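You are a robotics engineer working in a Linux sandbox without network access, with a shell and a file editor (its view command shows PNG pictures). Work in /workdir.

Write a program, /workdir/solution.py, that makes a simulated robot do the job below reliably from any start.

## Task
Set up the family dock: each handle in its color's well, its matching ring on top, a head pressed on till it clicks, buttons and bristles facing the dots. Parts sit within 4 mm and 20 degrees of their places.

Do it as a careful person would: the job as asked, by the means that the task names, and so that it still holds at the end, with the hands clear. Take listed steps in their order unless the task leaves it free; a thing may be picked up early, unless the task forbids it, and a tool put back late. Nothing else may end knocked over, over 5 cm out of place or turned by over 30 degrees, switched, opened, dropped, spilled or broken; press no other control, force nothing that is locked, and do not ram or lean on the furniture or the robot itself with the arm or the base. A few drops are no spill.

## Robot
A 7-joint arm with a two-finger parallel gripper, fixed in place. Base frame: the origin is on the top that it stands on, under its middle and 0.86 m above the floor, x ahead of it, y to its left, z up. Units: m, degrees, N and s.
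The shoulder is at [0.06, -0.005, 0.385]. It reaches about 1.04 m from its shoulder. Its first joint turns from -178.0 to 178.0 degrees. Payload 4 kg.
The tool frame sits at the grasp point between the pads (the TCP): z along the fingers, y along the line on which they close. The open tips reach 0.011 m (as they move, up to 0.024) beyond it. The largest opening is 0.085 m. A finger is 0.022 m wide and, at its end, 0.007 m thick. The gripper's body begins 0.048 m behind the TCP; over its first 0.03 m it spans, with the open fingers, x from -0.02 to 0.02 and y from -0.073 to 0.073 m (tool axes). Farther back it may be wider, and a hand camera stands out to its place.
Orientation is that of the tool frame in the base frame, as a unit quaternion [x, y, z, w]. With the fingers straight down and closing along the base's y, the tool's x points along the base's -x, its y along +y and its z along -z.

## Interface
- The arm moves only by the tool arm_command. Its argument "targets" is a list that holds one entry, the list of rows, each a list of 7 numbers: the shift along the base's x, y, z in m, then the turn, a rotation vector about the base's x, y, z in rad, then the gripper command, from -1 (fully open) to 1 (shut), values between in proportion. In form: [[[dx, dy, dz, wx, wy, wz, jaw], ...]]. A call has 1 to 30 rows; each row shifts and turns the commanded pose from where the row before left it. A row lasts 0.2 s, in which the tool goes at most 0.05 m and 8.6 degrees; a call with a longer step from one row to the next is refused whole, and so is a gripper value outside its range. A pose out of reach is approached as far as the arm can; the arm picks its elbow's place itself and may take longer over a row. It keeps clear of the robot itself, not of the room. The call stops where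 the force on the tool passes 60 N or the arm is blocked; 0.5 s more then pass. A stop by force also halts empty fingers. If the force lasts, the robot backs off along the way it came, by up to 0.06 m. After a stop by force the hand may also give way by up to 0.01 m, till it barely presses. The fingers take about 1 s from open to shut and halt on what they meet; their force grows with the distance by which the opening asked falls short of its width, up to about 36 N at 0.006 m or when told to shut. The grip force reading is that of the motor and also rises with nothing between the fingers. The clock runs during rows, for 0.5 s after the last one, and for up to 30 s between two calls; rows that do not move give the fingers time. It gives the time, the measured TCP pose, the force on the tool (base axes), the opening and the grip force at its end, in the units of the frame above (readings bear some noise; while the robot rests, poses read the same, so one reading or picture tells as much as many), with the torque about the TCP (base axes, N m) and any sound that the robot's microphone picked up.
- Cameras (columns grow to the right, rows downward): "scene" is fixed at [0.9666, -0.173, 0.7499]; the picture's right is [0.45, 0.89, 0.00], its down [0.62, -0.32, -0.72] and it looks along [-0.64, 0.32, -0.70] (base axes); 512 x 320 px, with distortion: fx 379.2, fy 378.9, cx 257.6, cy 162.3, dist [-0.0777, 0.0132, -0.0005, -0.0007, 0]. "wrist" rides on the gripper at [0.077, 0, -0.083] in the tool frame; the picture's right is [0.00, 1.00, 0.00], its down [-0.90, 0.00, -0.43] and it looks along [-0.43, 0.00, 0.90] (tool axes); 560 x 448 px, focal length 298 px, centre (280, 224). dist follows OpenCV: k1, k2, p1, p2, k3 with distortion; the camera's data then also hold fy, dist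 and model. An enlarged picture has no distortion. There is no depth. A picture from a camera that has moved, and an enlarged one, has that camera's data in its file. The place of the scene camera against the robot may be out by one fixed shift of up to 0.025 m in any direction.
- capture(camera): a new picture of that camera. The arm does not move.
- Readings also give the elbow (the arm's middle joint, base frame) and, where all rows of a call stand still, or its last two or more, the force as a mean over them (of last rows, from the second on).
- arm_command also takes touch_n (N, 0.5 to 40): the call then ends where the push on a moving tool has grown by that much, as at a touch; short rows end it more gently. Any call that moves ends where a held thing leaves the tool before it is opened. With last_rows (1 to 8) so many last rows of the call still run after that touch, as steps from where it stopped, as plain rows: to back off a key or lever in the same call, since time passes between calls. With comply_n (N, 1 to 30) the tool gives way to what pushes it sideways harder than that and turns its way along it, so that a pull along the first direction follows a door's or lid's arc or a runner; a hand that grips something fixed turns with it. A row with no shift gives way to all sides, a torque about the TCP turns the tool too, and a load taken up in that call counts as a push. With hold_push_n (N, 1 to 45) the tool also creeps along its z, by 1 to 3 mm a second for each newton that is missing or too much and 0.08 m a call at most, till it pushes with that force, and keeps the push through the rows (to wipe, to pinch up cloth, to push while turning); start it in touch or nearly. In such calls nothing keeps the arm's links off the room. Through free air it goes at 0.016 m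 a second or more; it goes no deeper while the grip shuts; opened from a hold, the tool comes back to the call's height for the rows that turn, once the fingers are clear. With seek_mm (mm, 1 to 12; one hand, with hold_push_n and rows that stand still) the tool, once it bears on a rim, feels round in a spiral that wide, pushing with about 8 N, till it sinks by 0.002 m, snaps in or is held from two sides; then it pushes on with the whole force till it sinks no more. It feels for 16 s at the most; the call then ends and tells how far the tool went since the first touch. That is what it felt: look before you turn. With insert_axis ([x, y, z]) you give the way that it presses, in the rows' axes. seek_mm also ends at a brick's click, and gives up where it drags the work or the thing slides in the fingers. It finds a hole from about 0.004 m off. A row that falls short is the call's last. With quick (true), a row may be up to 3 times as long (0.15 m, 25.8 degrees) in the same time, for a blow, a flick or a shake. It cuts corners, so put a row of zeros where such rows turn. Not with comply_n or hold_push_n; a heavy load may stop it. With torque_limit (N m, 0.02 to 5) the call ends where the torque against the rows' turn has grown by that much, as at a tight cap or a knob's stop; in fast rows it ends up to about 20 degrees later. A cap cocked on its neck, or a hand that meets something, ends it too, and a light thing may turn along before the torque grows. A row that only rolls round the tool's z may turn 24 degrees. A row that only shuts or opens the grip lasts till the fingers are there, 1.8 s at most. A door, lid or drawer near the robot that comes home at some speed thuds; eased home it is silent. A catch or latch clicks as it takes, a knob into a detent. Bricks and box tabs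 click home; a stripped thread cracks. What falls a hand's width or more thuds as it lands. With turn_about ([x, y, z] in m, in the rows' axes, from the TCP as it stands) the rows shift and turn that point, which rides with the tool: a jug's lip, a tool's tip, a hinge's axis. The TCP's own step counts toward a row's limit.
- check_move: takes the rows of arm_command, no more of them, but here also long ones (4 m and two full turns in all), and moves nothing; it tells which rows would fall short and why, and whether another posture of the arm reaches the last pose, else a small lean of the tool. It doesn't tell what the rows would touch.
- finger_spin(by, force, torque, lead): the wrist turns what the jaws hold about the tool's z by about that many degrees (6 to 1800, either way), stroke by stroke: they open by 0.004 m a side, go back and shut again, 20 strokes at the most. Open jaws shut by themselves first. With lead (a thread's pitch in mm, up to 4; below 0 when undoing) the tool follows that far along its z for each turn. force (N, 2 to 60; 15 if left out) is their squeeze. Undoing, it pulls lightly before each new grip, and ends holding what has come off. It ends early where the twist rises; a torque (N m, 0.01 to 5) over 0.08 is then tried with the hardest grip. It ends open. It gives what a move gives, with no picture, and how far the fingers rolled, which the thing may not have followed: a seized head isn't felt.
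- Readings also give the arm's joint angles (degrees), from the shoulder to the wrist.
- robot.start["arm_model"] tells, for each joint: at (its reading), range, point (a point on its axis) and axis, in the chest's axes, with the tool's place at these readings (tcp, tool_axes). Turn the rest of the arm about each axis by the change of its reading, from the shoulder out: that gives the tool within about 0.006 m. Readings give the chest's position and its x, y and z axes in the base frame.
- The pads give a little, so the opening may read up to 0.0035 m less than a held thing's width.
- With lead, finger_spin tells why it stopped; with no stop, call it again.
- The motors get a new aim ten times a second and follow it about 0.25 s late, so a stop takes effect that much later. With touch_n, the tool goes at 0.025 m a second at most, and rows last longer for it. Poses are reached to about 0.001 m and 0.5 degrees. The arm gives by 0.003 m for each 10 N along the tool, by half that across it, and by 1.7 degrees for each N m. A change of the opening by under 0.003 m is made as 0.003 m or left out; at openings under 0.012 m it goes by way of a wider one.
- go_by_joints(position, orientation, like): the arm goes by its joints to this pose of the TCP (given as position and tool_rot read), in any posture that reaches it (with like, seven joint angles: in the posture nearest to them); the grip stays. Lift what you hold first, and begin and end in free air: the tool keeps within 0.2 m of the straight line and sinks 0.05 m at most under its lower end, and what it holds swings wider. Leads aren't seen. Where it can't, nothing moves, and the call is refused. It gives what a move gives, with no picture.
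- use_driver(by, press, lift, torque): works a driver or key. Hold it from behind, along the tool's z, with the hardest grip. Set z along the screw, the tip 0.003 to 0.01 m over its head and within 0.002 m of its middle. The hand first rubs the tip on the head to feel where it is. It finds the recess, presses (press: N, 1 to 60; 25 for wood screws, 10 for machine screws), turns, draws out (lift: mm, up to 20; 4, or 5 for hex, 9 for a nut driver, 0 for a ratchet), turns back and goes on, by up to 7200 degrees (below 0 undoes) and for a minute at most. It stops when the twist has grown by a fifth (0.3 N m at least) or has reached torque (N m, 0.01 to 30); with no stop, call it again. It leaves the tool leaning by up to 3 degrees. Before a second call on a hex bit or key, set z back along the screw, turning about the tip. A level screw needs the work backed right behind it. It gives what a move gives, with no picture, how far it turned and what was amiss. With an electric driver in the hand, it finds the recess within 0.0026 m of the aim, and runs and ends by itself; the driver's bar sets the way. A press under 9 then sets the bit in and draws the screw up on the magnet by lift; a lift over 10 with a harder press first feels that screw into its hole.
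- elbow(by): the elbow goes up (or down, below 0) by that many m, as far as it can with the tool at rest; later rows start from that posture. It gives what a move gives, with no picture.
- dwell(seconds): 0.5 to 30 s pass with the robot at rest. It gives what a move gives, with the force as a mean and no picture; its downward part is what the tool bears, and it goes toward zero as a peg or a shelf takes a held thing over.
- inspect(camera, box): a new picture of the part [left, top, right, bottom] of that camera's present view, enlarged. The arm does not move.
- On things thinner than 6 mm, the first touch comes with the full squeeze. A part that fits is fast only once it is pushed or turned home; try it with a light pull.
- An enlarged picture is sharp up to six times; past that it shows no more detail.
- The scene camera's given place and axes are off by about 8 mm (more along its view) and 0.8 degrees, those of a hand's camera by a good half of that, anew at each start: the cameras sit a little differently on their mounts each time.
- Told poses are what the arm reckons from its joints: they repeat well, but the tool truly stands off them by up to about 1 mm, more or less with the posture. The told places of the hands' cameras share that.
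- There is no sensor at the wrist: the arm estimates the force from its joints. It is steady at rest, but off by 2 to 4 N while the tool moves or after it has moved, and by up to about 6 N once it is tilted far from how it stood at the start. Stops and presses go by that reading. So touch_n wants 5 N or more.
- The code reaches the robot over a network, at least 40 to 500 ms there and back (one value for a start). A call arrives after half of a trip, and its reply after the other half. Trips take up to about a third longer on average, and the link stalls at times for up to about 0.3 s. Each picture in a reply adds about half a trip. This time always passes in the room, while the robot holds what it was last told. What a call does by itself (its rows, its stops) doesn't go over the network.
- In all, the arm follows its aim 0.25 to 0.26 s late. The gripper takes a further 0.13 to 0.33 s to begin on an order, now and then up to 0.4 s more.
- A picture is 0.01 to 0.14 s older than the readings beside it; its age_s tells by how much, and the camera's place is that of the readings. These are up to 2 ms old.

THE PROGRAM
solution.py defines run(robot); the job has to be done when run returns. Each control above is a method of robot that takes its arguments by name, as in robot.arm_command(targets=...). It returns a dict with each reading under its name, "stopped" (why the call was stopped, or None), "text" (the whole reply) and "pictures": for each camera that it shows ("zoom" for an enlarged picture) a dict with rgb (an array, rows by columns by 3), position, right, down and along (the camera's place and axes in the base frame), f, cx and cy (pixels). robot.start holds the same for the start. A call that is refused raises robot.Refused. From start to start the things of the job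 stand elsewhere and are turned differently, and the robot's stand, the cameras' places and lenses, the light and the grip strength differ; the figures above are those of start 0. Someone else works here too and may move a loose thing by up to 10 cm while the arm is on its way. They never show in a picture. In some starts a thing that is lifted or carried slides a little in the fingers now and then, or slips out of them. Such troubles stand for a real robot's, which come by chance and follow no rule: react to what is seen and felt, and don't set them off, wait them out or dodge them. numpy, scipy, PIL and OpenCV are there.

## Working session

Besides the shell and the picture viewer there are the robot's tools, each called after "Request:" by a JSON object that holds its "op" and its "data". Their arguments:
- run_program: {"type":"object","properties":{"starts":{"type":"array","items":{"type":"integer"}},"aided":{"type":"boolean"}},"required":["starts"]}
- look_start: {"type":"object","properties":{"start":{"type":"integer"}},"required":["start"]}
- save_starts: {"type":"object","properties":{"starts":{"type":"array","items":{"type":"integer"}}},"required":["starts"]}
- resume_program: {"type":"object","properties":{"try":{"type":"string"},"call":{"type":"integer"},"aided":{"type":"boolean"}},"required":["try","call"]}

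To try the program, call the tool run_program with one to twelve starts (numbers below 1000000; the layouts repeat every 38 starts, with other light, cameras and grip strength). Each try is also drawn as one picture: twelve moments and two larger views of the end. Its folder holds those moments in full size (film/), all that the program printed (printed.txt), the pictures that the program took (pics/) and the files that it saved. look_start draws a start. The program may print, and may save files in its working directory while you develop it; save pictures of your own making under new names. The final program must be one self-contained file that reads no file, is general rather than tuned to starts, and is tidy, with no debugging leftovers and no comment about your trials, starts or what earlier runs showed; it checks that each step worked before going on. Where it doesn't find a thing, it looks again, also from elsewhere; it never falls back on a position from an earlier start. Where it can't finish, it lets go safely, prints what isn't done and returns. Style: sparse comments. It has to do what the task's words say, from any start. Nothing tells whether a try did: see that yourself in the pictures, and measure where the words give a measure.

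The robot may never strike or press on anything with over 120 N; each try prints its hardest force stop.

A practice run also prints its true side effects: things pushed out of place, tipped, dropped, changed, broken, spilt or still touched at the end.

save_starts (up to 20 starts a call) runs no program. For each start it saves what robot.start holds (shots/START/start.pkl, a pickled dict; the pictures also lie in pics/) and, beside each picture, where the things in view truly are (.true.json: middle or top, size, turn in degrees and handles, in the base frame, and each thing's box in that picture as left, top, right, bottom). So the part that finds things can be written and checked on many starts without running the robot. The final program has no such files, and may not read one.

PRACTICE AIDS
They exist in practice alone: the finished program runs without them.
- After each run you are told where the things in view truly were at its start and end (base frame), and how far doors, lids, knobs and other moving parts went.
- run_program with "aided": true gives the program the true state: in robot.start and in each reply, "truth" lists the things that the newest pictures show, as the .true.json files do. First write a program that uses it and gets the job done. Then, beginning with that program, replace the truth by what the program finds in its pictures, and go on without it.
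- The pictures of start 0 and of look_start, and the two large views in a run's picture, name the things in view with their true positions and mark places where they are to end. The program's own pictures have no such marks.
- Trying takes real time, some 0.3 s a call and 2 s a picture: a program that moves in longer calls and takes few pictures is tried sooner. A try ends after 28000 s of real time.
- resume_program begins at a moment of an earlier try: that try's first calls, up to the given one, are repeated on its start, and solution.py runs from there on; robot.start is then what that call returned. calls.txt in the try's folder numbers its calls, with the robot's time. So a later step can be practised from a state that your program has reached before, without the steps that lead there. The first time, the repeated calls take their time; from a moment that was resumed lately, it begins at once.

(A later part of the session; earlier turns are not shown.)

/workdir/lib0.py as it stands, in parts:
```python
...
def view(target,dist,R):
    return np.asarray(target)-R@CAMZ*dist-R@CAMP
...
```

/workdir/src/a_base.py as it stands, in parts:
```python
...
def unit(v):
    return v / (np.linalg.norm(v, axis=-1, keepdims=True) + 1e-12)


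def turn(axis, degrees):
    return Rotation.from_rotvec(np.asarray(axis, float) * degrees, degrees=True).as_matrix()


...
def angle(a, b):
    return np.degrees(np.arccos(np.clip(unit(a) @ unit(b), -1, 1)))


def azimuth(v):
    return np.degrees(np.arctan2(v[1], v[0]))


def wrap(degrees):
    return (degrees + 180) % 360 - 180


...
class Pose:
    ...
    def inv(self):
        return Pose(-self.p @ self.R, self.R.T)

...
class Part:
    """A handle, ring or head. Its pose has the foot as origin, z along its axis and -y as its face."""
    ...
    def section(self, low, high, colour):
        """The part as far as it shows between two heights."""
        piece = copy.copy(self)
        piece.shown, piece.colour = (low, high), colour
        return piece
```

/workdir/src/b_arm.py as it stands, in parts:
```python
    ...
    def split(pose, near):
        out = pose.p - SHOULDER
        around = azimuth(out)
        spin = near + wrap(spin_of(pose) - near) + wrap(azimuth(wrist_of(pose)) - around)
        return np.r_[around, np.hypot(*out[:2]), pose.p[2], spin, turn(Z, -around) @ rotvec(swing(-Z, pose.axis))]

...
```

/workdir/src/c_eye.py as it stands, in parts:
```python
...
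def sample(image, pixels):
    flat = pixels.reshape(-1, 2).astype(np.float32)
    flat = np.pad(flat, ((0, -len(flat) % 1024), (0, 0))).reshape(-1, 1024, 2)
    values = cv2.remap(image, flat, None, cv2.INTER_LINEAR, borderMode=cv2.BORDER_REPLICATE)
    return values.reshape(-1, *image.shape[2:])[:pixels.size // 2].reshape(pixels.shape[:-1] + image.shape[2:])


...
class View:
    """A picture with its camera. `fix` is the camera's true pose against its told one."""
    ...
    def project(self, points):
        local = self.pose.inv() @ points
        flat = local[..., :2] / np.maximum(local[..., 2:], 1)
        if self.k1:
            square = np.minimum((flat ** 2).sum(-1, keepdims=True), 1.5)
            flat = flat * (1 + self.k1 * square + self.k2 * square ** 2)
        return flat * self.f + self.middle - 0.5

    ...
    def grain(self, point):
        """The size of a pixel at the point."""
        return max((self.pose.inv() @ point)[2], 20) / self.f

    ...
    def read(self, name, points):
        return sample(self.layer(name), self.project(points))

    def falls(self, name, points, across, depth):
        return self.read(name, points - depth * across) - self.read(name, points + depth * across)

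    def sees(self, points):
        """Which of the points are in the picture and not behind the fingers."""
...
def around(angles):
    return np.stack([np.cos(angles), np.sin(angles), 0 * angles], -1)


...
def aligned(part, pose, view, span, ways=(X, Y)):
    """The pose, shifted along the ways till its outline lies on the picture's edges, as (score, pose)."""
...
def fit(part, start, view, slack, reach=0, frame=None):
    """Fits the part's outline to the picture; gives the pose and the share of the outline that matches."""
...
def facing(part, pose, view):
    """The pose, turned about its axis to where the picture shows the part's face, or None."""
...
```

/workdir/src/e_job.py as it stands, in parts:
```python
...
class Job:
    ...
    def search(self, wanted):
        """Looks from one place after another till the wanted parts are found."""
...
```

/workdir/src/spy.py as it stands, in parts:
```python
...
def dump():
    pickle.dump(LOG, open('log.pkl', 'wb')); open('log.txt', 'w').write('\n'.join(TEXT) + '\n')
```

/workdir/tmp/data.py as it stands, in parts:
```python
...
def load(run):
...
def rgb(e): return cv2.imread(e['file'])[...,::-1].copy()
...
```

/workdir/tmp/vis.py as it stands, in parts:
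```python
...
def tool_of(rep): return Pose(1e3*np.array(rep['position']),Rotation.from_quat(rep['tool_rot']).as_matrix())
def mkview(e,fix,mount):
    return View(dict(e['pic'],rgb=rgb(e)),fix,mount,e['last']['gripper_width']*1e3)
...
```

View /workdir/runs/014_start0/film.png

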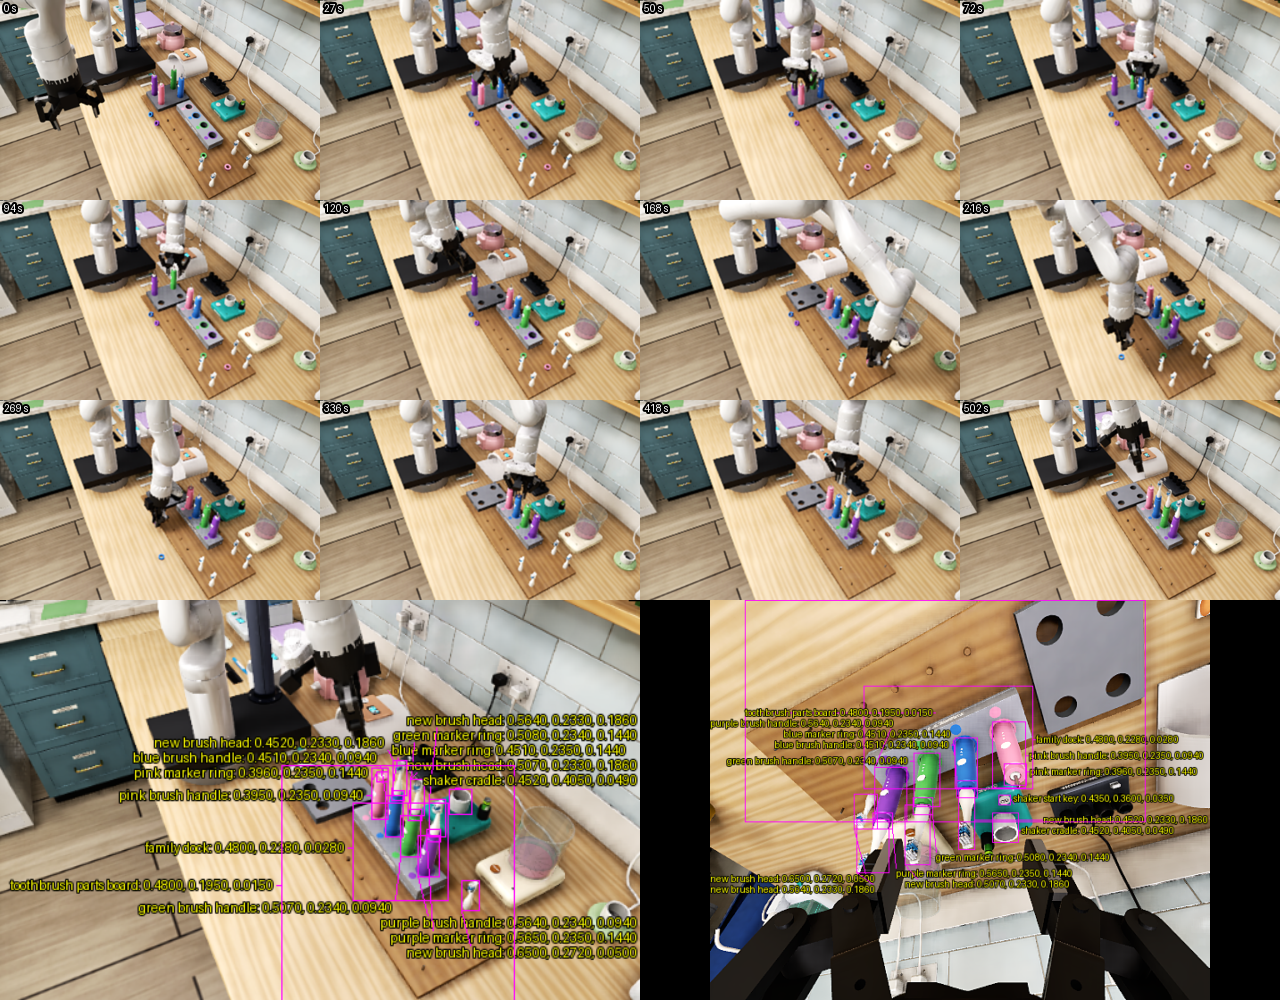

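```bash
cd /workdir && cat tmp/data.py tmp/vis.py | head -90; ls runs/014_start0/pics | head -20; python3 tmp/data.py runs/014_start0 3 0.75 22 34 148 154 280 350
```

```text
import pickle,glob,numpy as np,cv2,os
def load(run):
    L=pickle.load(open(run+'/log.pkl','rb'))
    files=sorted(glob.glob(run+'/pics/*.png'),key=lambda f:(int(os.path.basename(f).split('_')[0]),f))
    out=[];k=0;last=None
    for n,name,tag,kw,d in L:
        if 'position' in d: last=d
        for cam in sorted(d['pics']):
            assert files[k].endswith(cam+'.png'),(files[k],cam)
            out.append(dict(n=n,tag=tag,cam=cam,src=kw.get('camera',cam),file=files[k],pic=d['pics'][cam],last=last,truth=d.get('truth',[]))); k+=1
    return out
def rgb(e): return cv2.imread(e['file'])[...,::-1].copy()
def sheet(ims,labels,out='/workdir/tmp/m1.png',cols=3,scale=0.8):
    T=[]
    for im,l in zip(ims,labels):
        c=np.zeros((448,560,3),np.uint8); im=im[:448,:560]; c[:im.shape[0],:im.shape[1]]=im
        c=cv2.resize(c,None,fx=scale,fy=scale,interpolation=cv2.INTER_AREA); cv2.putText(c,l,(3,14),0,0.45,(0,0,0),3); cv2.putText(c,l,(3,14),0,0.45,(255,255,0),1); T.append(c)
    while len(T)%cols: T.append(0*T[0])
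    cv2.imwrite(out,np.vstack([np.hstack(T[i:i+cols]) for i in range(0,len(T),cols)])[...,::-1])
if __name__=='__main__':
    import sys
    D=load(sys.argv[1]); ns=sys.argv[4:]
    E=[e for e in D if str(e['n']) in ns or any(not s.isdigit() and s in e['tag'] for s in ns)]
    sheet([rgb(e) for e in E],[f"{e['n']} {e['tag']}" for e in E],cols=int(sys.argv[2]),scale=float(sys.argv[3]))
import sys,json,time,pickle,glob
sys.path.insert(0,'/workdir/tmp')
from data import *
import os
for n in ('a_base','b_arm','c_eye','d_plan'):
    exec(compile(open(f'/workdir/src/{n}.py').read(),n,'exec'))
np.set_printoptions(suppress=True,precision=2,linewidth=200)
I=Pose([0,0,0])
def true_board(things):
    p=[t for t in things if 'handle' in t['name']][0]; R=turn(Z,p['yaw'])
    HP=dict(zip(HUES,[(-170,-45),(-170,50),(-235,50),(-235,-45)]))
    return Pose(np.array([*p['centre'][:2],0])*1e3-R@[*HP[p['name'].split()[0]],0],R)
def tool_of(rep): return Pose(1e3*np.array(rep['position']),Rotation.from_quat(rep['tool_rot']).as_matrix())
def mkview(e,fix,mount):
    return View(dict(e['pic'],rgb=rgb(e)),fix,mount,e['last']['gripper_width']*1e3)
def draw(view,pts,col=(255,0,0),im=None):
    im=(view.rgb*255).astype(np.uint8).copy() if im is None else im
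    for u,v in view.project(pts): cv2.circle(im,(int(round(u*16)),int(round(v*16))),14,col,-1,cv2.LINE_AA,4)
    return im
000_scene.json
000_scene.png
000_wrist.json
000_wrist.png
004_wrist.json
004_wrist.png
007_zoom.json
007_zoom.png
011_zoom.json
011_zoom.png
014_zoom.json
014_zoom.png
018_zoom.json
018_zoom.png
023_zoom.json
023_zoom.png
026_wrist.json
026_wrist.png
027_zoom.json
027_zoom.png
```

```bash
cd /workdir && grep -v -E "^\S+ +(grip|measure_hold|sight_seat|let_go)" runs/014_start3/log.txt | cut -c1-150 | grep -E "identify|!!|facing|upright|press|top q|cpu|search|find_" | head -120
```

```text
0  find_dock
20    find_dock -> [479.5 245.4   0.1] -0.2 fix [-4.3  0.1  0.3] [0.2 0.1 0.3] ['pink', 'blue', 'green', 'purple']
20  search [12]
24   identify pink handle q0.90 c[-170.2  -45.1   84. ] t0 y0 | true d[ 0.8 -0.9 -0.1] t0 y0
24   facing None
25   identify blue handle q0.81 c[-169.9   49.8   84. ] t0 y-0 | true d[ 0.3 -0.7 -0.1] t0 y0
25   facing 4
26   identify green handle q0.81 c[-234.9   49.9   84. ] t0 y0 | true d[ 0.3 -1.  -0.1] t0 y0
26   facing 6
27   identify purple handle q0.68 c[-235.1  -45.1   84. ] t0 y-0 | true d[ 0.8 -1.  -0.1] t0 y0
27   facing None
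28   identify pink ring q0.98 c[164.7  -9.4  16. ] t0 y0 | true d[ 0.9  0.5 -0.1] t0 y121
29   identify blue ring q0.95 c[-83.1 -80.4  16. ] t0 y0 | true d[ 0.9 -0.2 -0.1] t0 y162
30   identify green ring q0.98 c[110.9 -79.4  16. ] t0 y0 | true d[ 0.9  0.3 -0.1] t0 y-16
31   identify purple ring q0.98 c[-126.1  -54.5   16. ] t0 y-0 | true d[ 0.8 -0.3 -0.1] t0 y10
32   identify white head q1.00 c[234.8 -66.4  49.5] t0 y-0 | true d[ 1.  -0.4  0.4] t0 y0
32   facing 4
33   identify white head q1.00 c[234.4  77.4  49.5] t0 y-0 | true d[ 0.9 -0.1  0.4] t0 y0
33   facing 2
34   identify white head q1.00 c[169.8 -66.4  49.5] t0 y-0 | true d[ 0.9 -0.6  0.4] t0 y0
34   facing 4
35   identify white head q1.00 c[-238.9   89.5   38.3] t15 y60 | true d[409.2 -12.5  11.6] t0 y0
35   facing None
38    identify pink handle q0.79 c[-169.9  -45.3   84. ] t0 y0 | true d[ 0.5 -0.6 -0.1] t0 y0
38    facing 2
52    upright_fit pink handle q0.89 d[-0.3 -0.7  1.2] c[-84.1  39.2  95.2] t0 y0 | true d[ 0.6  0.3 -1.4] t0 y-3
52    facing 0
55    identify blue handle q0.87 c[-170.7   50.    84. ] t0 y4 | true d[ 1.1 -0.9 -0.1] t0 y0
55    facing 8
69    upright_fit blue handle q0.86 d[-2.7  2.   0.4] c[-29.4  40.6  94.4] t2 y0 | true d[ 1.  -1.  -0.5] t0 y-9
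69    facing None
69    find_face blue handle
72     upright_fit blue handle q0.87 d[-0.6  1.2  1. ] c[-28.3  39.7  94.9] t1 y0 | true d[-0.1 -0.2 -1.1] t0 y-9
72     facing -8
75    identify green handle q0.87 c[-235.3   49.4   84. ] t0 y6 | true d[ 0.9 -0.4 -0.1] t0 y0
75    facing 8
89    upright_fit green handle q0.92 d[0.  0.1 1.3] c[28.2 40.1 95.3] t0 y0 | true d[ 0.5 -0.6 -1.4] t0 y-8
89    facing -2
92    identify purple handle q0.79 c[-234.5  -46.    84. ] t0 y0 | true d[ 0.5 -0.5 -0.1] t0 y0
92    facing 4
106    upright_fit purple handle q0.67 d[-0.3  1.6  1.4] c[83.8 40.5 95.4] t1 y0 | true d[-0.  -1.1 -1.6] t0 y-4
106    facing None
106    find_face purple handle
109     upright_fit purple handle q0.70 d[-0.3  0.1  0.9] c[84.  39.6 94.9] t0 y0 | true d[-0.2 -0.2 -1. ] t0 y-4
109     facing -4
112    identify pink ring q1.00 c[165.5  -8.5  16. ] t0 y0 | true d[ 0.5 -0.9 -0.1] t0 y121
120    top q0.96 c[-84.2  38.9  94. ] t0 y-0 | true d[ 1.  -0.2 -0.1] t0 y-3
126    upright_fit pink ring q0.88 d[ 0.1 -0.2  0.1] c[-84.1  38.6 144.1] t0 y-0 | true d[ 0.9  0.  -0.3] t0 y136
129    identify blue ring q1.00 c[-82.1 -80.5  16. ] t0 y0 | true d[ 0.3 -0.8 -0.1] t0 y162
137    top q0.97 c[-28.8  39.9  94. ] t0 y-0 | true d[ 0.2 -0.4 -0.1] t0 y-9
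143    upright_fit blue ring q0.88 d[ 0.2 -0.4  0.1] c[-28.5  39.6 144.1] t0 y0 | true d[ 1.  -0.1 -0.3] t0 y-157
147    identify green ring q1.00 c[112.3 -78.6  16. ] t0 y0 | true d[-0.5 -0.5 -0.1] t0 y-16
156    top q0.99 c[27.8 40.6 94. ] t0 y0 | true d[ 0.8 -1.1 -0.1] t0 y-8
162    upright_fit green ring q0.90 d[-0.1 -0.  -0. ] c[ 27.7  40.5 144. ] t0 y-0 | true d[ 0.9 -0.  -0.1] t0 y150
165    identify purple ring q0.99 c[-125.7  -54.7   16. ] t0 y0 | true d[ 0.7 -0.3 -0.1] t0 y10
173    top q0.99 c[83.4 40.1 94. ] t0 y-0 | true d[ 0.1 -0.8 -0.1] t0 y-4
179    upright_fit purple ring q0.91 d[ 0.  -0.5 -0.2] c[ 83.4  39.5 143.8] t0 y0 | true d[ 1.1 -0.2  0. ] t0 y-36
182    identify white head q1.00 c[170.2 -65.7  49.5] t0 y4 | true d[ 0.7 -1.7  0.4] t0 y0
182    facing -4
190    top q0.97 c[83.4 40.1 94. ] t0 y-0 | true d[ 1.4 -0.8 -0.1] t0 y-4
192   press 176.55 40
203     press -> True z-1.6 12.4:4 11.6:8 10.9:11 4.8:9 5.0:12 4.9:15 4.5:19 3.9:22 3.6:26 -1.7:23 -1.6:1
207    upright_fit white head q1.00 d[-0.2 -0.9  0.6] c[ 83.7  39.8 186.1] t1 y-0 | true d[ 1.  -2.5 -0.3] t1 y8
207    facing 6
210    identify white head q1.00 c[235.2 -65.6  49.5] t0 y4 | true d[ 0.8 -1.8  0.4] t0 y0
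210    facing -4
218    top q0.99 c[27.9 40.6 94. ] t0 y-0 | true d[ 0.5 -0.1 -0.1] t0 y-8
220   press 175.10 40
228     press -> True z-0.2 -0.3:0 14.9:-0 80.0:-0 8.1:-1 6.1:2 5.5:7 4.7:10 3.8:13 3.4:16 -0.9:14 -0.2:-1
232    upright_fit white head q1.00 d[-0.9 -1.3  0.3] c[ 27.1  39.9 185.8] t1 y-0 | true d[ 0.3 -2.4  0. ] t1 y8
232    facing 6
235    identify white head q0.98 c[234.7  78.9  49.5] t0 y2 | true d[ 0.6 -1.7  0.4] t0 y0
235    facing -4
243    top q0.98 c[-28.7  39.9  94. ] t0 y0 | true d[ 1.  -0.4 -0.1] t0 y-9
245   press 176.44 40
254     press -> True z-1.4 -0.5:-1 14.6:-1 79.7:-1 11.7:5 10.8:9 5.4:5 5.3:9 4.7:15 4.2:19 3.8:23 -1.6:20 -1.4:1
258    upright_fit white head q0.99 d[-0.5 -0.9  0.7] c[-28.6  39.6 186.1] t1 y-0 | true d[ 0.9 -2.1 -0.3] t1 y5
258    facing 0
cpu 21
```

View /workdir/tmp/m1.png

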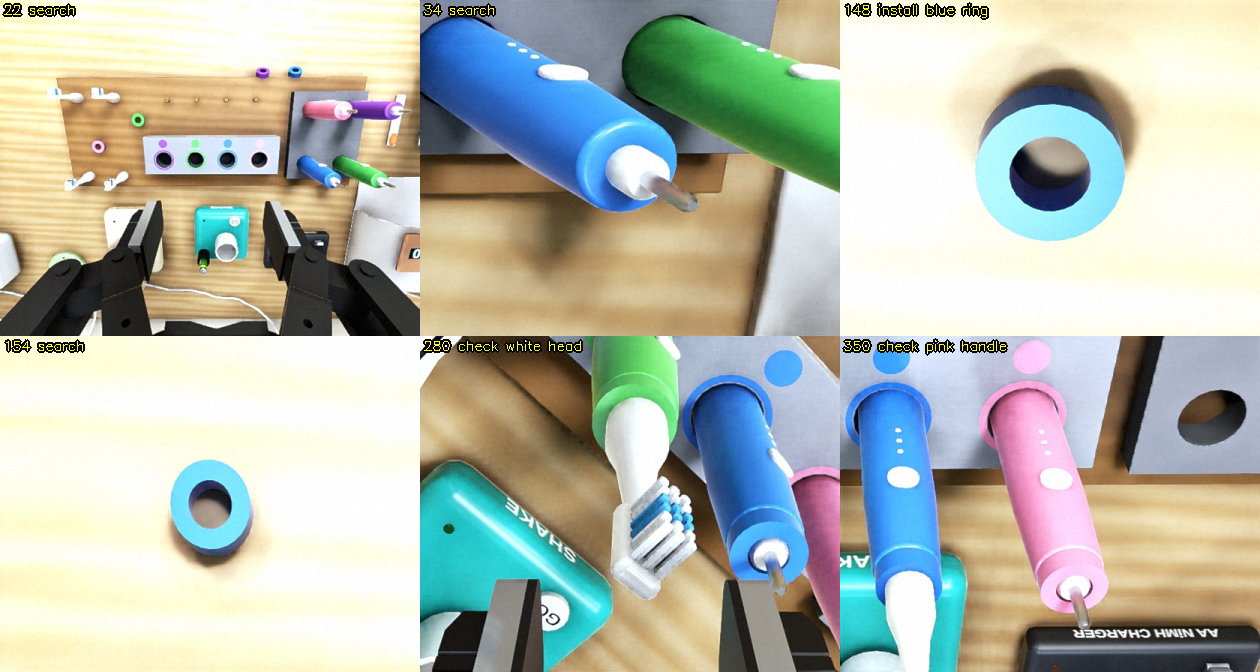

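```bash
cd /workdir && cat > tmp/ds.py <<'EOF'
# dataset of zoom views of real-program runs, with fix + truth
from vis import *
import re
def views_of(run):
    txt=open(run+'/log.txt').read()
    m=re.search(r'find_dock -> \[(.*?)\] (\S+) fix \[(.*?)\] \[(.*?)\]',txt)
    f=lambda s: np.array(s.split(),float)
    board=Pose(f(m[1]),turn(Z,float(m[2]))); fix=Pose(f(m[3]),turn(f(m[4]),1))
    D=load(run); e0=[e for e in D if e['cam']=='wrist'][0]
    mount=tool_of(e0['last']).inv()@View(dict(e0['pic'],rgb=rgb(e0))).told
    return board,[(e,(lambda e=e: mkview(e,fix,mount))) for e in D if e['cam']!='scene' and e['n']>0]
def part_of(t):
    n=t['name']
    if 'handle' in n: return Part('handle',n.split()[0])
    if 'marker' in n: return Part('ring',n.split()[0])
    if 'brush head' in n: return Part('head','white')
EOF
cat > tmp/f1.py <<'EOF'
from ds import *
S=[]
for run in ('runs/014_start0','runs/014_start3'):
    board,V=views_of(run)
    for e,mk in V:
        if e['cam']!='zoom': continue
        v=None
        for t in e['truth']:
            p=part_of(t)
            if not p or p.kind=='ring' or t['tilt']>3: continue
            c=np.array(t['centre'])*1e3; R=turn(Z,t['yaw'])
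            pose=Pose(c-p.length/2*Z,R)
            if p.kind=='head': pose=pose+R@[0,1,-0.5]
            v=v or mk()
            if not v.sees(pose@np.array([[0,0,p.length*.3],[0,0,p.length*.9]])).all(): continue
            sh=p.section(0,112,p.colour) if p.kind=='handle' else p
            q0,q=fit(sh,aligned(sh,pose,v,2.5)[1],v,np.r_[2,2,1e-3,.3,.3,1e-3])
            if q<0.75: continue
            eye=q0.inv()@v.pose.p
            S.append((run,e['n'],p,q0,v,wrap(azimuth(eye)+90),angle(eye-p.length*.6*Z,Z)))
pickle.dump([(a,b,p.kind,p.colour,(q.p,q.R),az,el) for a,b,p,q,v,az,el in S],open('tmp/f1.pkl','wb'))
for run,n,p,q,v,az,el in sorted(S,key=lambda s:(s[2].kind,s[5])):
    r=facing(p,q,v)
    print(run[-1],n,p,f'az{az:.0f} el{el:.0f} g{v.grain(q.p):.2f}',r and round(wrap(azimuth(r.R[:,0])-azimuth(q.R[:,0]))))
EOF
python3 tmp/f1.py | awk '{printf "%s | ", $0; if (NR%4==0) print ""}' | sed 's/ handle//g; s/white head/H/g'
```

```text
0 365 pink az-148 el33 g0.33 None | 0 378 pink az-148 el32 g0.33 None | 0 378 blue az-130 el39 g0.36 None | 0 365 blue az-130 el39 g0.36 None | 
0 365 green az-119 el46 g0.39 None | 0 378 green az-119 el46 g0.39 None | 0 382 green az-34 el46 g0.39 -4 | 0 382 blue az-21 el42 g0.38 -2 | 
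0 353 blue az-15 el43 g0.38 -2 | 0 382 pink az-6 el40 g0.36 0 | 0 356 green az-4 el39 g0.33 -2 | 0 353 pink az0 el42 g0.38 0 | 
0 359 blue az2 el42 g0.38 0 | 0 111 purple az4 el43 g0.37 4 | 0 356 blue az9 el39 g0.33 2 | 0 350 blue az10 el39 g0.33 2 | 
3 72 blue az10 el43 g0.37 -2 | 0 359 pink az17 el44 g0.38 0 | 0 238 purple az19 el21 g0.23 2 | 0 91 purple az19 el43 g0.37 -2 | 
0 111 green az21 el45 g0.37 2 | 0 356 pink az21 el41 g0.33 2 | 0 350 pink az21 el41 g0.33 0 | 3 72 pink az21 el45 g0.37 2 | 
3 109 green az26 el45 g0.37 2 | 0 372 green az29 el37 g0.35 2 | 0 372 blue az44 el42 g0.38 None | 0 128 pink az45 el20 g0.18 None | 
0 51 pink az46 el23 g0.30 None | 0 44 pink az46 el36 g0.44 2 | 0 37 pink az46 el23 g0.35 0 | 0 122 pink az47 el20 g0.23 None | 
3 38 pink az48 el23 g0.35 2 | 0 237 green az48 el27 g0.64 4 | 0 253 green az48 el25 g0.31 2 | 3 92 purple az48 el23 g0.35 4 | 
0 227 blue az48 el20 g0.18 None | 0 292 blue az49 el21 g0.23 2 | 0 85 green az49 el23 g0.29 None | 0 264 green az49 el20 g0.23 None | 
0 170 green az49 el21 g0.23 None | 0 78 green az49 el36 g0.43 6 | 0 209 purple az49 el20 g0.18 None | 0 71 green az50 el23 g0.35 4 | 
0 203 purple az50 el21 g0.23 None | 3 126 pink az50 el20 g0.17 None | 0 176 green az50 el20 g0.18 None | 0 61 blue az50 el36 g0.43 6 | 
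0 68 blue az50 el23 g0.29 None | 0 221 blue az50 el21 g0.23 None | 3 52 pink az51 el22 g0.30 None | 0 54 blue az51 el24 g0.35 4 | 
3 120 pink az51 el21 g0.24 None | 3 55 blue az51 el23 g0.36 8 | 0 372 pink az53 el47 g0.40 -2 | 3 75 green az53 el23 g0.36 8 | 
3 217 green az54 el21 g0.64 None | 3 89 green az55 el22 g0.30 6 | 3 218 green az55 el20 g0.23 None | 3 69 blue az57 el22 g0.30 10 | 
3 242 blue az57 el16 g0.65 None | 3 137 blue az58 el20 g0.24 None | 0 24 blue az59 el31 g0.26 6 | 0 34 blue az59 el31 g0.24 6 | 
3 35 blue az60 el32 g0.24 8 | 3 25 blue az60 el32 g0.28 8 | 0 237 blue az63 el36 g0.65 8 | 0 306 pink az63 el29 g0.32 None | 
0 25 green az66 el39 g0.32 None | 3 26 green az67 el39 g0.33 8 | 0 263 blue az69 el31 g0.65 None | 3 232 blue az74 el29 g0.33 None | 
3 27 pink az88 el29 g0.35 None | 3 24 pink az88 el29 g0.28 None | 0 26 purple az88 el36 g0.35 None | 3 27 purple az88 el37 g0.35 None | 
0 375 pink az122 el46 g0.39 None | 0 375 blue az134 el39 g0.36 None | 0 88 purple az135 el28 g0.37 None | 0 94 purple az138 el28 g0.38 None | 
0 101 purple az140 el43 g0.46 None | 0 108 purple az141 el28 g0.32 None | 0 375 green az151 el33 g0.33 None | 0 101 H az-173 el38 g0.62 None | 
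3 34 H az-95 el25 g0.22 2 | 0 33 H az-95 el25 g0.22 0 | 3 32 H az-94 el32 g0.22 2 | 0 31 H az-94 el32 g0.22 0 | 
0 32 H az-61 el36 g0.24 0 | 3 33 H az-61 el36 g0.24 2 | 0 237 H az-28 el26 g0.65 4 | 0 111 H az-21 el44 g0.40 2 | 
3 109 H az-21 el44 g0.41 2 | 3 242 H az-18 el17 g0.38 None | 0 237 H az14 el48 g0.28 -4 | 0 230 H az17 el29 g0.24 -4 | 
0 253 H az17 el28 g0.20 -2 | 3 182 H az36 el29 g0.24 -6 | 3 207 H az38 el28 g0.20 -2 | 3 189 H az39 el49 g0.29 -12 | 
3 232 H az39 el28 g0.20 -4 | 3 217 H az40 el49 g0.28 -6 | 3 258 H az41 el21 g0.18 -4 | 0 306 H az41 el28 g0.20 0 | 
3 242 H az41 el40 g0.28 -10 | 0 263 H az42 el47 g0.28 0 | 0 291 H az42 el48 g0.29 0 | 0 280 H az43 el28 g0.20 0 | 
0 284 H az45 el29 g0.24 -4 | 0 256 H az47 el29 g0.24 -4 | 3 235 H az49 el23 g0.23 -4 | 3 210 H az50 el29 g0.25 -4 | 
0 362 H az81 el44 g0.22 -2 | 0 375 H az146 el47 g0.23 None | 
```

```bash
cd /workdir && cat > tmp/f2.py <<'EOF'
from ds import *
F=pickle.load(open('tmp/f1.pkl','rb')); VV={}
for run in {f[0] for f in F}:
    for e,mk in views_of(run)[1]: VV[run,e['n']]=mk
ims=[]
sel=[f for f in F if f[2]=='handle' and abs(f[5])<70]
sel=sorted(sel,key=lambda f:f[5])[::4]
for run,n,kind,col,q,az,el in sel:
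    v=VV[run,n](); q=Pose(*q)
    xs,zs=np.meshgrid(np.arange(-12,12,.2),np.arange(100,66,-.2))
    im=sample(v.rgb,v.project(q@np.dstack([xs,0*xs-14,zs])))
    im=(im*255).astype(np.uint8).copy(); im[:,60]=(255,0,0); im[90]=(255,0,0); cv2.putText(im,f'{az:.0f} {el:.0f}',(2,12),0,.45,(255,255,0),1); ims.append(im)
n=len(ims)//2*2
cv2.imwrite('tmp/m1.png',np.vstack([np.hstack(ims[:n//2]),np.hstack(ims[n//2:n])])[...,::-1])
EOF
python3 tmp/f2.py
```

```text
(no output)
```

View /workdir/tmp/m1.png

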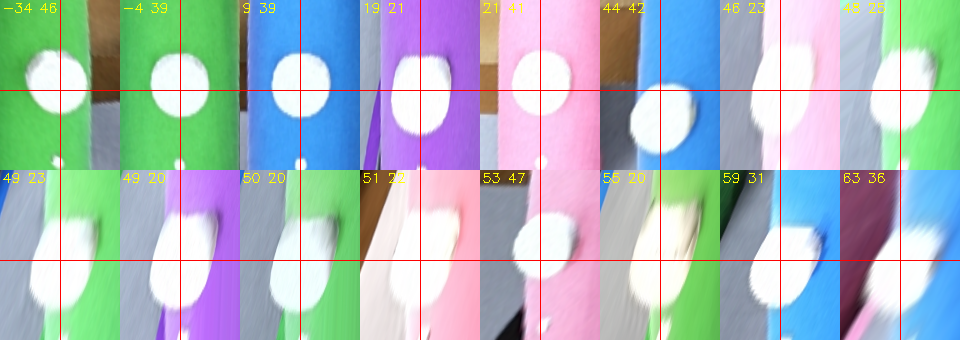

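```bash
cd /workdir && cat > tmp/f3.py <<'EOF'
from ds import *
F=pickle.load(open('tmp/f1.pkl','rb')); VV={}
for run in {f[0] for f in F}:
    for e,mk in views_of(run)[1]: VV[run,e['n']]=mk
F=[f for f in F if not (f[0][-1]=='0' and f[1]>=350 and f[1] in (372,375,378,365) and f[2]=='handle' and abs(f[5])<70)]
views={(f[0],f[1]):VV[f[0],f[1]]() for f in F}
SP=np.arange(0,360,2); RS=np.array([turn(Z,s) for s in SP])
def face2(pose,view,points,normals,colour,plain,bias):
    Rs=pose.R@RS
    spots=np.einsum('sij,nj->sni',Rs,points)+pose.p
    ns=np.einsum('sij,nj->sni',Rs,normals)
    area=np.clip(ns@unit(view.pose.p-spots.mean((0,1))),0,None)
    pl=np.max([view.read(colour,np.einsum('sij,nj->sni',Rs,p)+pose.p) for p in plain],0)
    sc=(area*(np.tanh(5*(view.read(colour,spots)-pl))-bias)).sum(1)
    return wrap(SP[sc.argmax()]),sc.max()
def ev(kind,mk,show=False):
    E=[];N=[]
    for run,n,k,col,q,az,el in F:
        if k!=kind: continue
        e,s=face2(Pose(*q),views[run,n],*mk)
        (E if abs(az)<(66 if kind=='handle' else 100) else N).append((az,el,e,s))
    E=np.array(E);N=np.array(N); ok=E[:,3]>4
    if show: print(E[np.argsort(E[:,0])].round().astype(int).tolist()); print(N.round().astype(int).tolist())
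    return f'det {ok.mean():.2f} rms {np.sqrt((E[ok,2]**2).mean()):.1f} max {abs(E[ok,2]).max()} mean {E[ok,2].mean():.1f} p10 {np.quantile(E[:,3],.1):.0f} false {[(int(a),int(e),int(s)) for a,_,e,s in N if s>4 and abs(e)>10]}'
def hm(y,z0,r,yp,ap,bias,xs=1):
    P=np.array([(x,-y,z0+z) for x in range(-6,7) for z in range(-6,7) if np.hypot(x,z)<r])
    return P,np.tile(-Y,(len(P),1)),'white',[P*[xs,yp/y,1]+s*ap*Z for s in (-1,1)],bias
if __name__=='__main__':
  for y,z0,yp,ap,xs in itertools.product((13.5,14.2,14.8),(82.5,),(13,11),(14,18),(1,.3)):
    print(y,z0,yp,ap,xs,ev('handle',hm(y,z0,5.5,yp,ap,.25,xs)))
EOF
python3 tmp/f3.py
```

```text
13.5 82.5 13 14 1 det 0.85 rms 5.0 max 12.0 mean 3.7 p10 3 false [(87, 12, 5), (140, 82, 6), (88, 16, 7), (74, 18, 4)]
13.5 82.5 13 14 0.3 det 0.78 rms 10.1 max 32.0 mean 5.7 p10 2 false [(140, 88, 7), (66, 12, 19), (74, 24, 4)]
13.5 82.5 13 18 1 det 0.95 rms 5.7 max 28.0 mean 3.6 p10 11 false [(140, 86, 8), (88, 16, 8), (74, 24, 9)]
13.5 82.5 13 18 0.3 det 0.95 rms 7.2 max 34.0 mean 3.2 p10 9 false [(140, 90, 9), (74, 18, 7)]
13.5 82.5 11 14 1 det 0.95 rms 63.3 max 120.0 mean 40.6 p10 6 false [(66, 134, 11), (87, 30, 18), (135, -168, 16), (138, -166, 16), (140, 82, 20), (140, 78, 12), (68, 124, 17), (-148, -94, 15), (-129, -68, 16), (-118, -60, 16), (121, 62, 18), (133, 76, 22), (151, 90, 14), (-148, -94, 14), (-129, -66, 15), (-118, -58, 14), (87, 30, 13), (87, 34, 12), (88, 32, 19), (74, 20, 17)]
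13.5 82.5 11 14 0.3 det 0.97 rms 31.2 max 118.0 mean 13.9 p10 9 false [(87, 26, 15), (135, -164, 14), (138, -162, 14), (140, 80, 19), (140, 76, 11), (68, 128, 15), (-148, -88, 12), (-129, -64, 15), (-118, 172, 13), (121, 56, 14), (133, 76, 19), (151, 88, 14), (-148, -86, 11), (-129, -64, 14), (-118, 172, 11), (87, 24, 9), (87, 26, 9), (88, 30, 17), (74, 16, 15)]
13.5 82.5 11 18 1 det 0.95 rms 56.0 max 120.0 mean 33.4 p10 6 false [(66, 132, 11), (87, 30, 18), (135, -168, 16), (138, -166, 16), (140, 84, 20), (140, 76, 11), (68, 124, 16), (-148, -94, 14), (-129, -74, 15), (-118, -58, 12), (121, 58, 15), (133, 76, 21), (151, 88, 14), (-148, -94, 13), (-129, -62, 14), (-118, -56, 10), (87, 28, 12), (87, 32, 12), (88, 32, 20), (74, 22, 17)]
13.5 82.5 11 18 0.3 det 0.97 rms 21.4 max 120.0 mean 11.0 p10 10 false [(87, 28, 16), (135, -166, 14), (138, -162, 14), (140, 80, 21), (140, 76, 11), (68, 130, 14), (-148, -86, 11), (-129, -64, 15), (-118, 170, 11), (121, 52, 11), (133, 74, 18), (151, 88, 13), (-148, -88, 10), (-129, -62, 14), (-118, 168, 10), (87, 24, 9), (87, 26, 9), (88, 30, 17), (74, 16, 15)]
14.2 82.5 13 14 1 det 0.98 rms 16.0 max 106.0 mean 7.9 p10 8 false [(87, 28, 11), (135, -178, 7), (138, -164, 12), (140, 84, 15), (140, 76, 11), (68, 120, 5), (-148, -96, 7), (-129, 162, 13), (-118, -44, 4), (121, -170, 6), (133, 84, 11), (151, 90, 9), (-148, -96, 4), (-129, 164, 13), (87, 160, 6), (87, 158, 6), (88, 30, 11), (74, 20, 14)]
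14.2 82.5 13 14 0.3 det 0.92 rms 17.4 max 100.0 mean 9.0 p10 6 false [(66, 128, 7), (135, -160, 7), (138, -156, 8), (140, 76, 16), (140, 74, 10), (68, 18, 6), (-148, 144, 7), (-129, -74, 10), (121, -172, 9), (133, 72, 11), (151, 88, 12), (-148, 144, 8), (-129, 158, 8), (87, 158, 5), (87, 160, 5), (88, 36, 9), (74, 20, 12)]
14.2 82.5 13 18 1 det 1.00 rms 15.2 max 106.0 mean 6.5 p10 14 false [(87, 28, 10), (135, -166, 5), (138, -164, 10), (140, 88, 17), (140, 76, 11), (-148, -94, 4), (-129, 162, 6), (121, -168, 4), (133, 78, 9), (151, 90, 8), (-129, 164, 7), (87, 162, 5), (87, 160, 5), (88, 30, 12), (74, 24, 16)]
14.2 82.5 13 18 0.3 det 1.00 rms 7.3 max 24.0 mean 4.5 p10 13 false [(66, 14, 10), (135, 84, 5), (138, -158, 7), (140, 88, 16), (140, 76, 9), (68, 20, 8), (-148, 146, 5), (-129, -76, 10), (121, -176, 7), (133, 74, 9), (151, 86, 12), (-148, 146, 6), (-129, -76, 7), (88, 36, 9), (74, 14, 14)]
14.2 82.5 11 14 1 det 1.00 rms 59.6 max 116.0 mean 38.1 p10 9 false [(66, 128, 15), (87, 34, 21), (135, -172, 18), (138, -170, 18), (140, 84, 23), (140, 82, 15), (68, 20, 20), (-148, -96, 19), (-129, -72, 19), (-118, -64, 22), (121, 64, 22), (133, 78, 24), (151, 92, 17), (-148, -98, 18), (-129, -72, 18), (-118, -62, 20), (87, 34, 14), (66, 12, 22), (87, 38, 15), (88, 36, 22), (74, 24, 19)]
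14.2 82.5 11 14 0.3 det 1.00 rms 24.6 max 114.0 mean 12.1 p10 12 false [(66, 12, 17), (87, 32, 19), (135, -170, 16), (138, 84, 16), (140, 82, 22), (140, 80, 14), (68, 122, 18), (-148, -92, 16), (-129, -68, 18), (-118, -66, 18), (121, 64, 20), (133, 80, 23), (151, 92, 17), (-148, -92, 15), (-129, -68, 17), (-118, -62, 16), (87, 152, 11), (87, 154, 11), (88, 34, 20), (74, 20, 17)]
14.2 82.5 11 18 1 det 1.00 rms 46.6 max 116.0 mean 25.9 p10 10 false [(66, 128, 15), (87, 34, 21), (135, -172, 18), (138, -170, 18), (140, 86, 23), (140, 82, 14), (68, 118, 19), (-148, -96, 18), (-129, -76, 19), (-118, -62, 19), (121, 64, 19), (133, 78, 23), (151, 92, 17), (-148, -96, 18), (-129, -74, 17), (-118, -62, 17), (87, 34, 14), (87, 34, 14), (88, 36, 22), (74, 26, 19)]
14.2 82.5 11 18 0.3 det 0.98 rms 20.1 max 114.0 mean 10.0 p10 13 false [(87, 32, 19), (135, 80, 16), (138, -166, 16), (140, 82, 23), (140, 80, 14), (68, 124, 17), (-148, -92, 15), (-129, -68, 18), (-118, -64, 14), (121, 62, 18), (133, 78, 22), (151, 90, 16), (-148, -92, 14), (-129, -68, 17), (-118, -62, 13), (87, 152, 11), (87, 154, 11), (88, 34, 20), (74, 20, 18)]
14.8 82.5 13 14 1 det 1.00 rms 16.3 max 104.0 mean 8.9 p10 10 false [(66, 12, 8), (87, 40, 15), (135, -178, 12), (138, -174, 13), (140, 82, 20), (140, 78, 13), (68, 116, 12), (-148, -98, 16), (-129, 168, 17), (-118, -50, 4), (121, -174, 9), (133, 86, 16), (151, 98, 13), (-148, -98, 13), (-129, 168, 18), (87, 152, 9), (66, 12, 24), (87, 152, 10), (88, 38, 12), (74, 26, 16)]
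14.8 82.5 13 14 0.3 det 0.97 rms 35.6 max 108.0 mean 18.6 p10 8 false [(66, 130, 12), (87, 154, 12), (135, -162, 12), (138, -158, 13), (140, 80, 20), (140, 80, 13), (68, 18, 12), (-148, 146, 12), (-129, -72, 16), (-118, -58, 5), (121, -172, 16), (133, 74, 17), (151, 90, 15), (-148, 146, 13), (-129, -72, 15), (-118, -58, 4), (87, 156, 10), (66, 12, 25), (87, 156, 10), (88, 36, 14), (74, 18, 16)]
14.8 82.5 13 18 1 det 1.00 rms 15.6 max 104.0 mean 7.8 p10 13 false [(66, 12, 18), (87, 34, 15), (135, -180, 11), (138, -168, 13), (140, 88, 21), (140, 80, 14), (68, 116, 9), (-148, -96, 14), (-129, 170, 14), (121, -174, 8), (133, 82, 13), (151, 96, 12), (-148, -96, 12), (-129, 168, 14), (87, 154, 8), (66, 12, 24), (87, 154, 9), (88, 40, 13), (74, 26, 18)]
14.8 82.5 13 18 0.3 det 1.00 rms 8.0 max 22.0 mean 5.2 p10 14 false [(66, 14, 19), (87, 36, 11), (135, -164, 11), (138, -160, 12), (140, 88, 21), (140, 78, 13), (68, 20, 13), (-148, 148, 11), (-129, -74, 16), (121, -172, 14), (133, 74, 16), (151, 90, 15), (-148, 148, 12), (-129, -74, 13), (87, 156, 9), (66, 12, 25), (87, 156, 9), (88, 36, 14), (74, 18, 17)]
14.8 82.5 11 14 1 det 1.00 rms 73.4 max 112.0 mean 54.9 p10 10 false [(66, 18, 18), (87, 38, 23), (135, -174, 19), (138, -172, 19), (140, 86, 25), (140, 86, 16), (68, 22, 22), (-148, -98, 21), (-129, -76, 22), (-118, -66, 25), (121, 70, 23), (133, 80, 25), (151, 94, 19), (-148, -98, 21), (-129, -74, 21), (-118, -66, 24), (87, 38, 16), (66, 18, 23), (87, 44, 16), (88, 40, 23), (74, 28, 21)]
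14.8 82.5 11 14 0.3 det 1.00 rms 45.5 max 112.0 mean 26.1 p10 13 false [(66, 12, 22), (87, 34, 21), (135, -172, 18), (138, 86, 18), (140, 84, 24), (140, 84, 16), (68, 118, 20), (-148, -94, 19), (-129, -72, 20), (-118, -68, 22), (121, 66, 23), (133, 82, 25), (151, 94, 19), (-148, -94, 18), (-129, -72, 20), (-118, -64, 21), (87, 148, 13), (66, 12, 25), (87, 150, 13), (88, 34, 22), (74, 24, 19)]
14.8 82.5 11 18 1 det 1.00 rms 58.5 max 112.0 mean 38.1 p10 11 false [(66, 16, 19), (87, 38, 23), (135, -174, 19), (138, -170, 19), (140, 86, 25), (140, 84, 16), (68, 116, 21), (-148, -98, 21), (-129, -78, 22), (-118, -66, 23), (121, 70, 20), (133, 80, 25), (151, 94, 19), (-148, -98, 20), (-129, -76, 20), (-118, -66, 21), (87, 38, 16), (66, 12, 25), (87, 44, 16), (88, 40, 23), (74, 28, 21)]
14.8 82.5 11 18 0.3 det 1.00 rms 33.0 max 112.0 mean 17.0 p10 13 false [(66, 12, 22), (87, 34, 21), (135, -174, 18), (138, -170, 18), (140, 84, 24), (140, 82, 15), (68, 120, 20), (-148, -94, 18), (-129, -74, 21), (-118, -64, 19), (121, 66, 22), (133, 82, 25), (151, 92, 18), (-148, -94, 17), (-129, -70, 20), (-118, -64, 18), (87, 150, 13), (66, 12, 25), (87, 150, 13), (88, 36, 22), (74, 24, 19)]
```

```bash
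cd /workdir && cat > tmp/f4.py <<'EOF'
from f3 import *
OUT=around(np.linspace(0,2*np.pi,36,endpoint=False))[:,[0,2,1]]
def fine(pose,view,s0,r,y0,y1,z0,layer):
    best=(-9,0)
    for s in np.arange(s0-16,s0+17):
        o=pose@Pose([0,0,0],turn(Z,s)); eye=o.inv()@view.pose.p-z0*Z
        pts=r*OUT+z0*Z-np.where(OUT@eye>0,y0,y1)[:,None]*Y
        ac=unit(np.cross(np.cross(Y,OUT),eye)); ac*=np.sign((ac*OUT).sum(1))[:,None]
        f=view.falls(layer,o@pts,ac@o.R.T,0.8)
        sc=np.clip(f,-.1,.5).mean() if f.ndim==1 else np.minimum(np.linalg.norm(f,axis=1),.25).mean()
        best=max(best,(sc,s))
    return best
C=[]
for run,n,k,col,q,az,el in F:
    if k=='handle':
        e,s=face2(Pose(*q),views[run,n],*hm(13.3,82.5,5.5,13.3,18,.25))
        if s>4: C.append((Pose(*q),views[run,n],e,az,el,s))
print(len(C),sum(k=='handle' and abs(az)<66 for run,n,k,col,q,az,el in F))
for r,y0,y1,z0,layer in itertools.product((5.8,),(12.5,),(14,14.5,15),(82,83),('white','tones')):
    E=np.array([(az,*fine(q,v,e,r,y0,y1,z0,layer)) for q,v,e,az,el,s in C]); ok=abs(E[:,0])<66
    print(r,y0,y1,z0,layer,f'sc {E[ok,1].mean():.3f} min {E[ok,1].min():.3f} rms {np.sqrt((E[ok,2]**2).mean()):.1f} mean {E[ok,2].mean():.1f} max {abs(E[ok,2]).max()}',E[~ok].round(2).tolist())
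def tm(y,z0,z1,w,yb):
    faces=[((x,-y,z),-Y) for x in range(-4,5) for z in np.arange(z0,z1)]
    faces+=[((w*s,-yy,z),s*X) for s in (-1,1) for yy in np.arange(yb,y) for z in np.arange(z0,z1)]
    P,N=map(np.array,zip(*faces)); return P,N,'blue',[P+s*8*Z for s in (-1,1)],.25
for y,z0,w,yb in itertools.product((11,12,13),(59.5,60.5,61.5),(4.2,),(3.5,8)):
    print(y,z0,w,yb,ev('head',tm(y,z0,z0+6.5,w,yb)))
EOF
python3 tmp/f4.py
```

```text
57 59
5.8 12.5 14 82 white sc 0.418 min 0.152 rms 3.2 mean 1.1 max 14.0 [[66.63, 0.5, 3.0], [88.09, 0.48, 0.0]]
5.8 12.5 14 82 tones sc 0.209 min 0.085 rms 3.4 mean 1.0 max 14.0 [[66.63, 0.25, 1.0], [88.09, 0.24, 1.0]]
5.8 12.5 14 83 white sc 0.349 min 0.111 rms 3.9 mean 0.6 max 14.0 [[66.63, 0.4, 3.0], [88.09, 0.49, 4.0]]
5.8 12.5 14 83 tones sc 0.180 min 0.069 rms 5.1 mean -0.1 max 16.0 [[66.63, 0.19, 3.0], [88.09, 0.24, -8.0]]
5.8 12.5 14.5 82 white sc 0.425 min 0.157 rms 3.1 mean 1.3 max 13.0 [[66.63, 0.5, 3.0], [88.09, 0.47, 1.0]]
5.8 12.5 14.5 82 tones sc 0.213 min 0.097 rms 3.4 mean 1.0 max 14.0 [[66.63, 0.25, 2.0], [88.09, 0.24, 2.0]]
5.8 12.5 14.5 83 white sc 0.385 min 0.115 rms 3.8 mean 0.5 max 13.0 [[66.63, 0.46, 3.0], [88.09, 0.47, 4.0]]
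5.8 12.5 14.5 83 tones sc 0.195 min 0.078 rms 5.0 mean -0.9 max 16.0 [[66.63, 0.22, 3.0], [88.09, 0.24, -8.0]]
5.8 12.5 15 82 white sc 0.407 min 0.128 rms 2.5 mean 1.5 max 12.0 [[66.63, 0.5, 3.0], [88.09, 0.45, 0.0]]
5.8 12.5 15 82 tones sc 0.207 min 0.105 rms 2.9 mean 1.2 max 12.0 [[66.63, 0.25, 2.0], [88.09, 0.22, -3.0]]
5.8 12.5 15 83 white sc 0.381 min 0.125 rms 3.9 mean 0.8 max 12.0 [[66.63, 0.45, 3.0], [88.09, 0.44, 0.0]]
5.8 12.5 15 83 tones sc 0.195 min 0.090 rms 4.2 mean -0.1 max 16.0 [[66.63, 0.22, 2.0], [88.09, 0.22, -3.0]]
11 59.5 4.2 3.5 det 0.97 rms 8.3 max 22.0 mean -3.2 p10 17 false []
11 59.5 4.2 8 det 0.97 rms 4.4 max 8.0 mean -0.9 p10 8 false []
11 60.5 4.2 3.5 det 0.97 rms 3.7 max 10.0 mean -1.9 p10 18 false []
11 60.5 4.2 8 det 0.97 rms 2.5 max 6.0 mean -0.1 p10 8 false []
11 61.5 4.2 3.5 det 0.97 rms 3.0 max 10.0 mean 0.3 p10 17 false []
11 61.5 4.2 8 det 0.97 rms 4.1 max 10.0 mean 1.1 p10 8 false []
12 59.5 4.2 3.5 det 0.97 rms 9.6 max 22.0 mean -4.1 p10 5 false []
12 59.5 4.2 8 det 0.83 rms 12.7 max 42.0 mean -4.4 p10 1 false []
12 60.5 4.2 3.5 det 0.97 rms 4.2 max 12.0 mean -2.1 p10 10 false []
12 60.5 4.2 8 det 0.90 rms 2.8 max 8.0 mean -0.7 p10 6 false []
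12 61.5 4.2 3.5 det 0.97 rms 2.7 max 8.0 mean 0.0 p10 16 false []
12 61.5 4.2 8 det 0.97 rms 4.5 max 12.0 mean 1.1 p10 8 false []
13 59.5 4.2 3.5 det 0.66 rms 12.3 max 22.0 mean -4.7 p10 -0 false []
13 59.5 4.2 8 det 0.48 rms 22.4 max 42.0 mean -11.4 p10 -0 false []
13 60.5 4.2 3.5 det 0.76 rms 5.5 max 16.0 mean -2.0 p10 1 false []
13 60.5 4.2 8 det 0.55 rms 11.5 max 36.0 mean -4.0 p10 -0 false []
13 61.5 4.2 3.5 det 0.90 rms 2.6 max 6.0 mean -0.2 p10 5 false []
13 61.5 4.2 8 det 0.76 rms 3.5 max 8.0 mean 0.6 p10 1 false []
```

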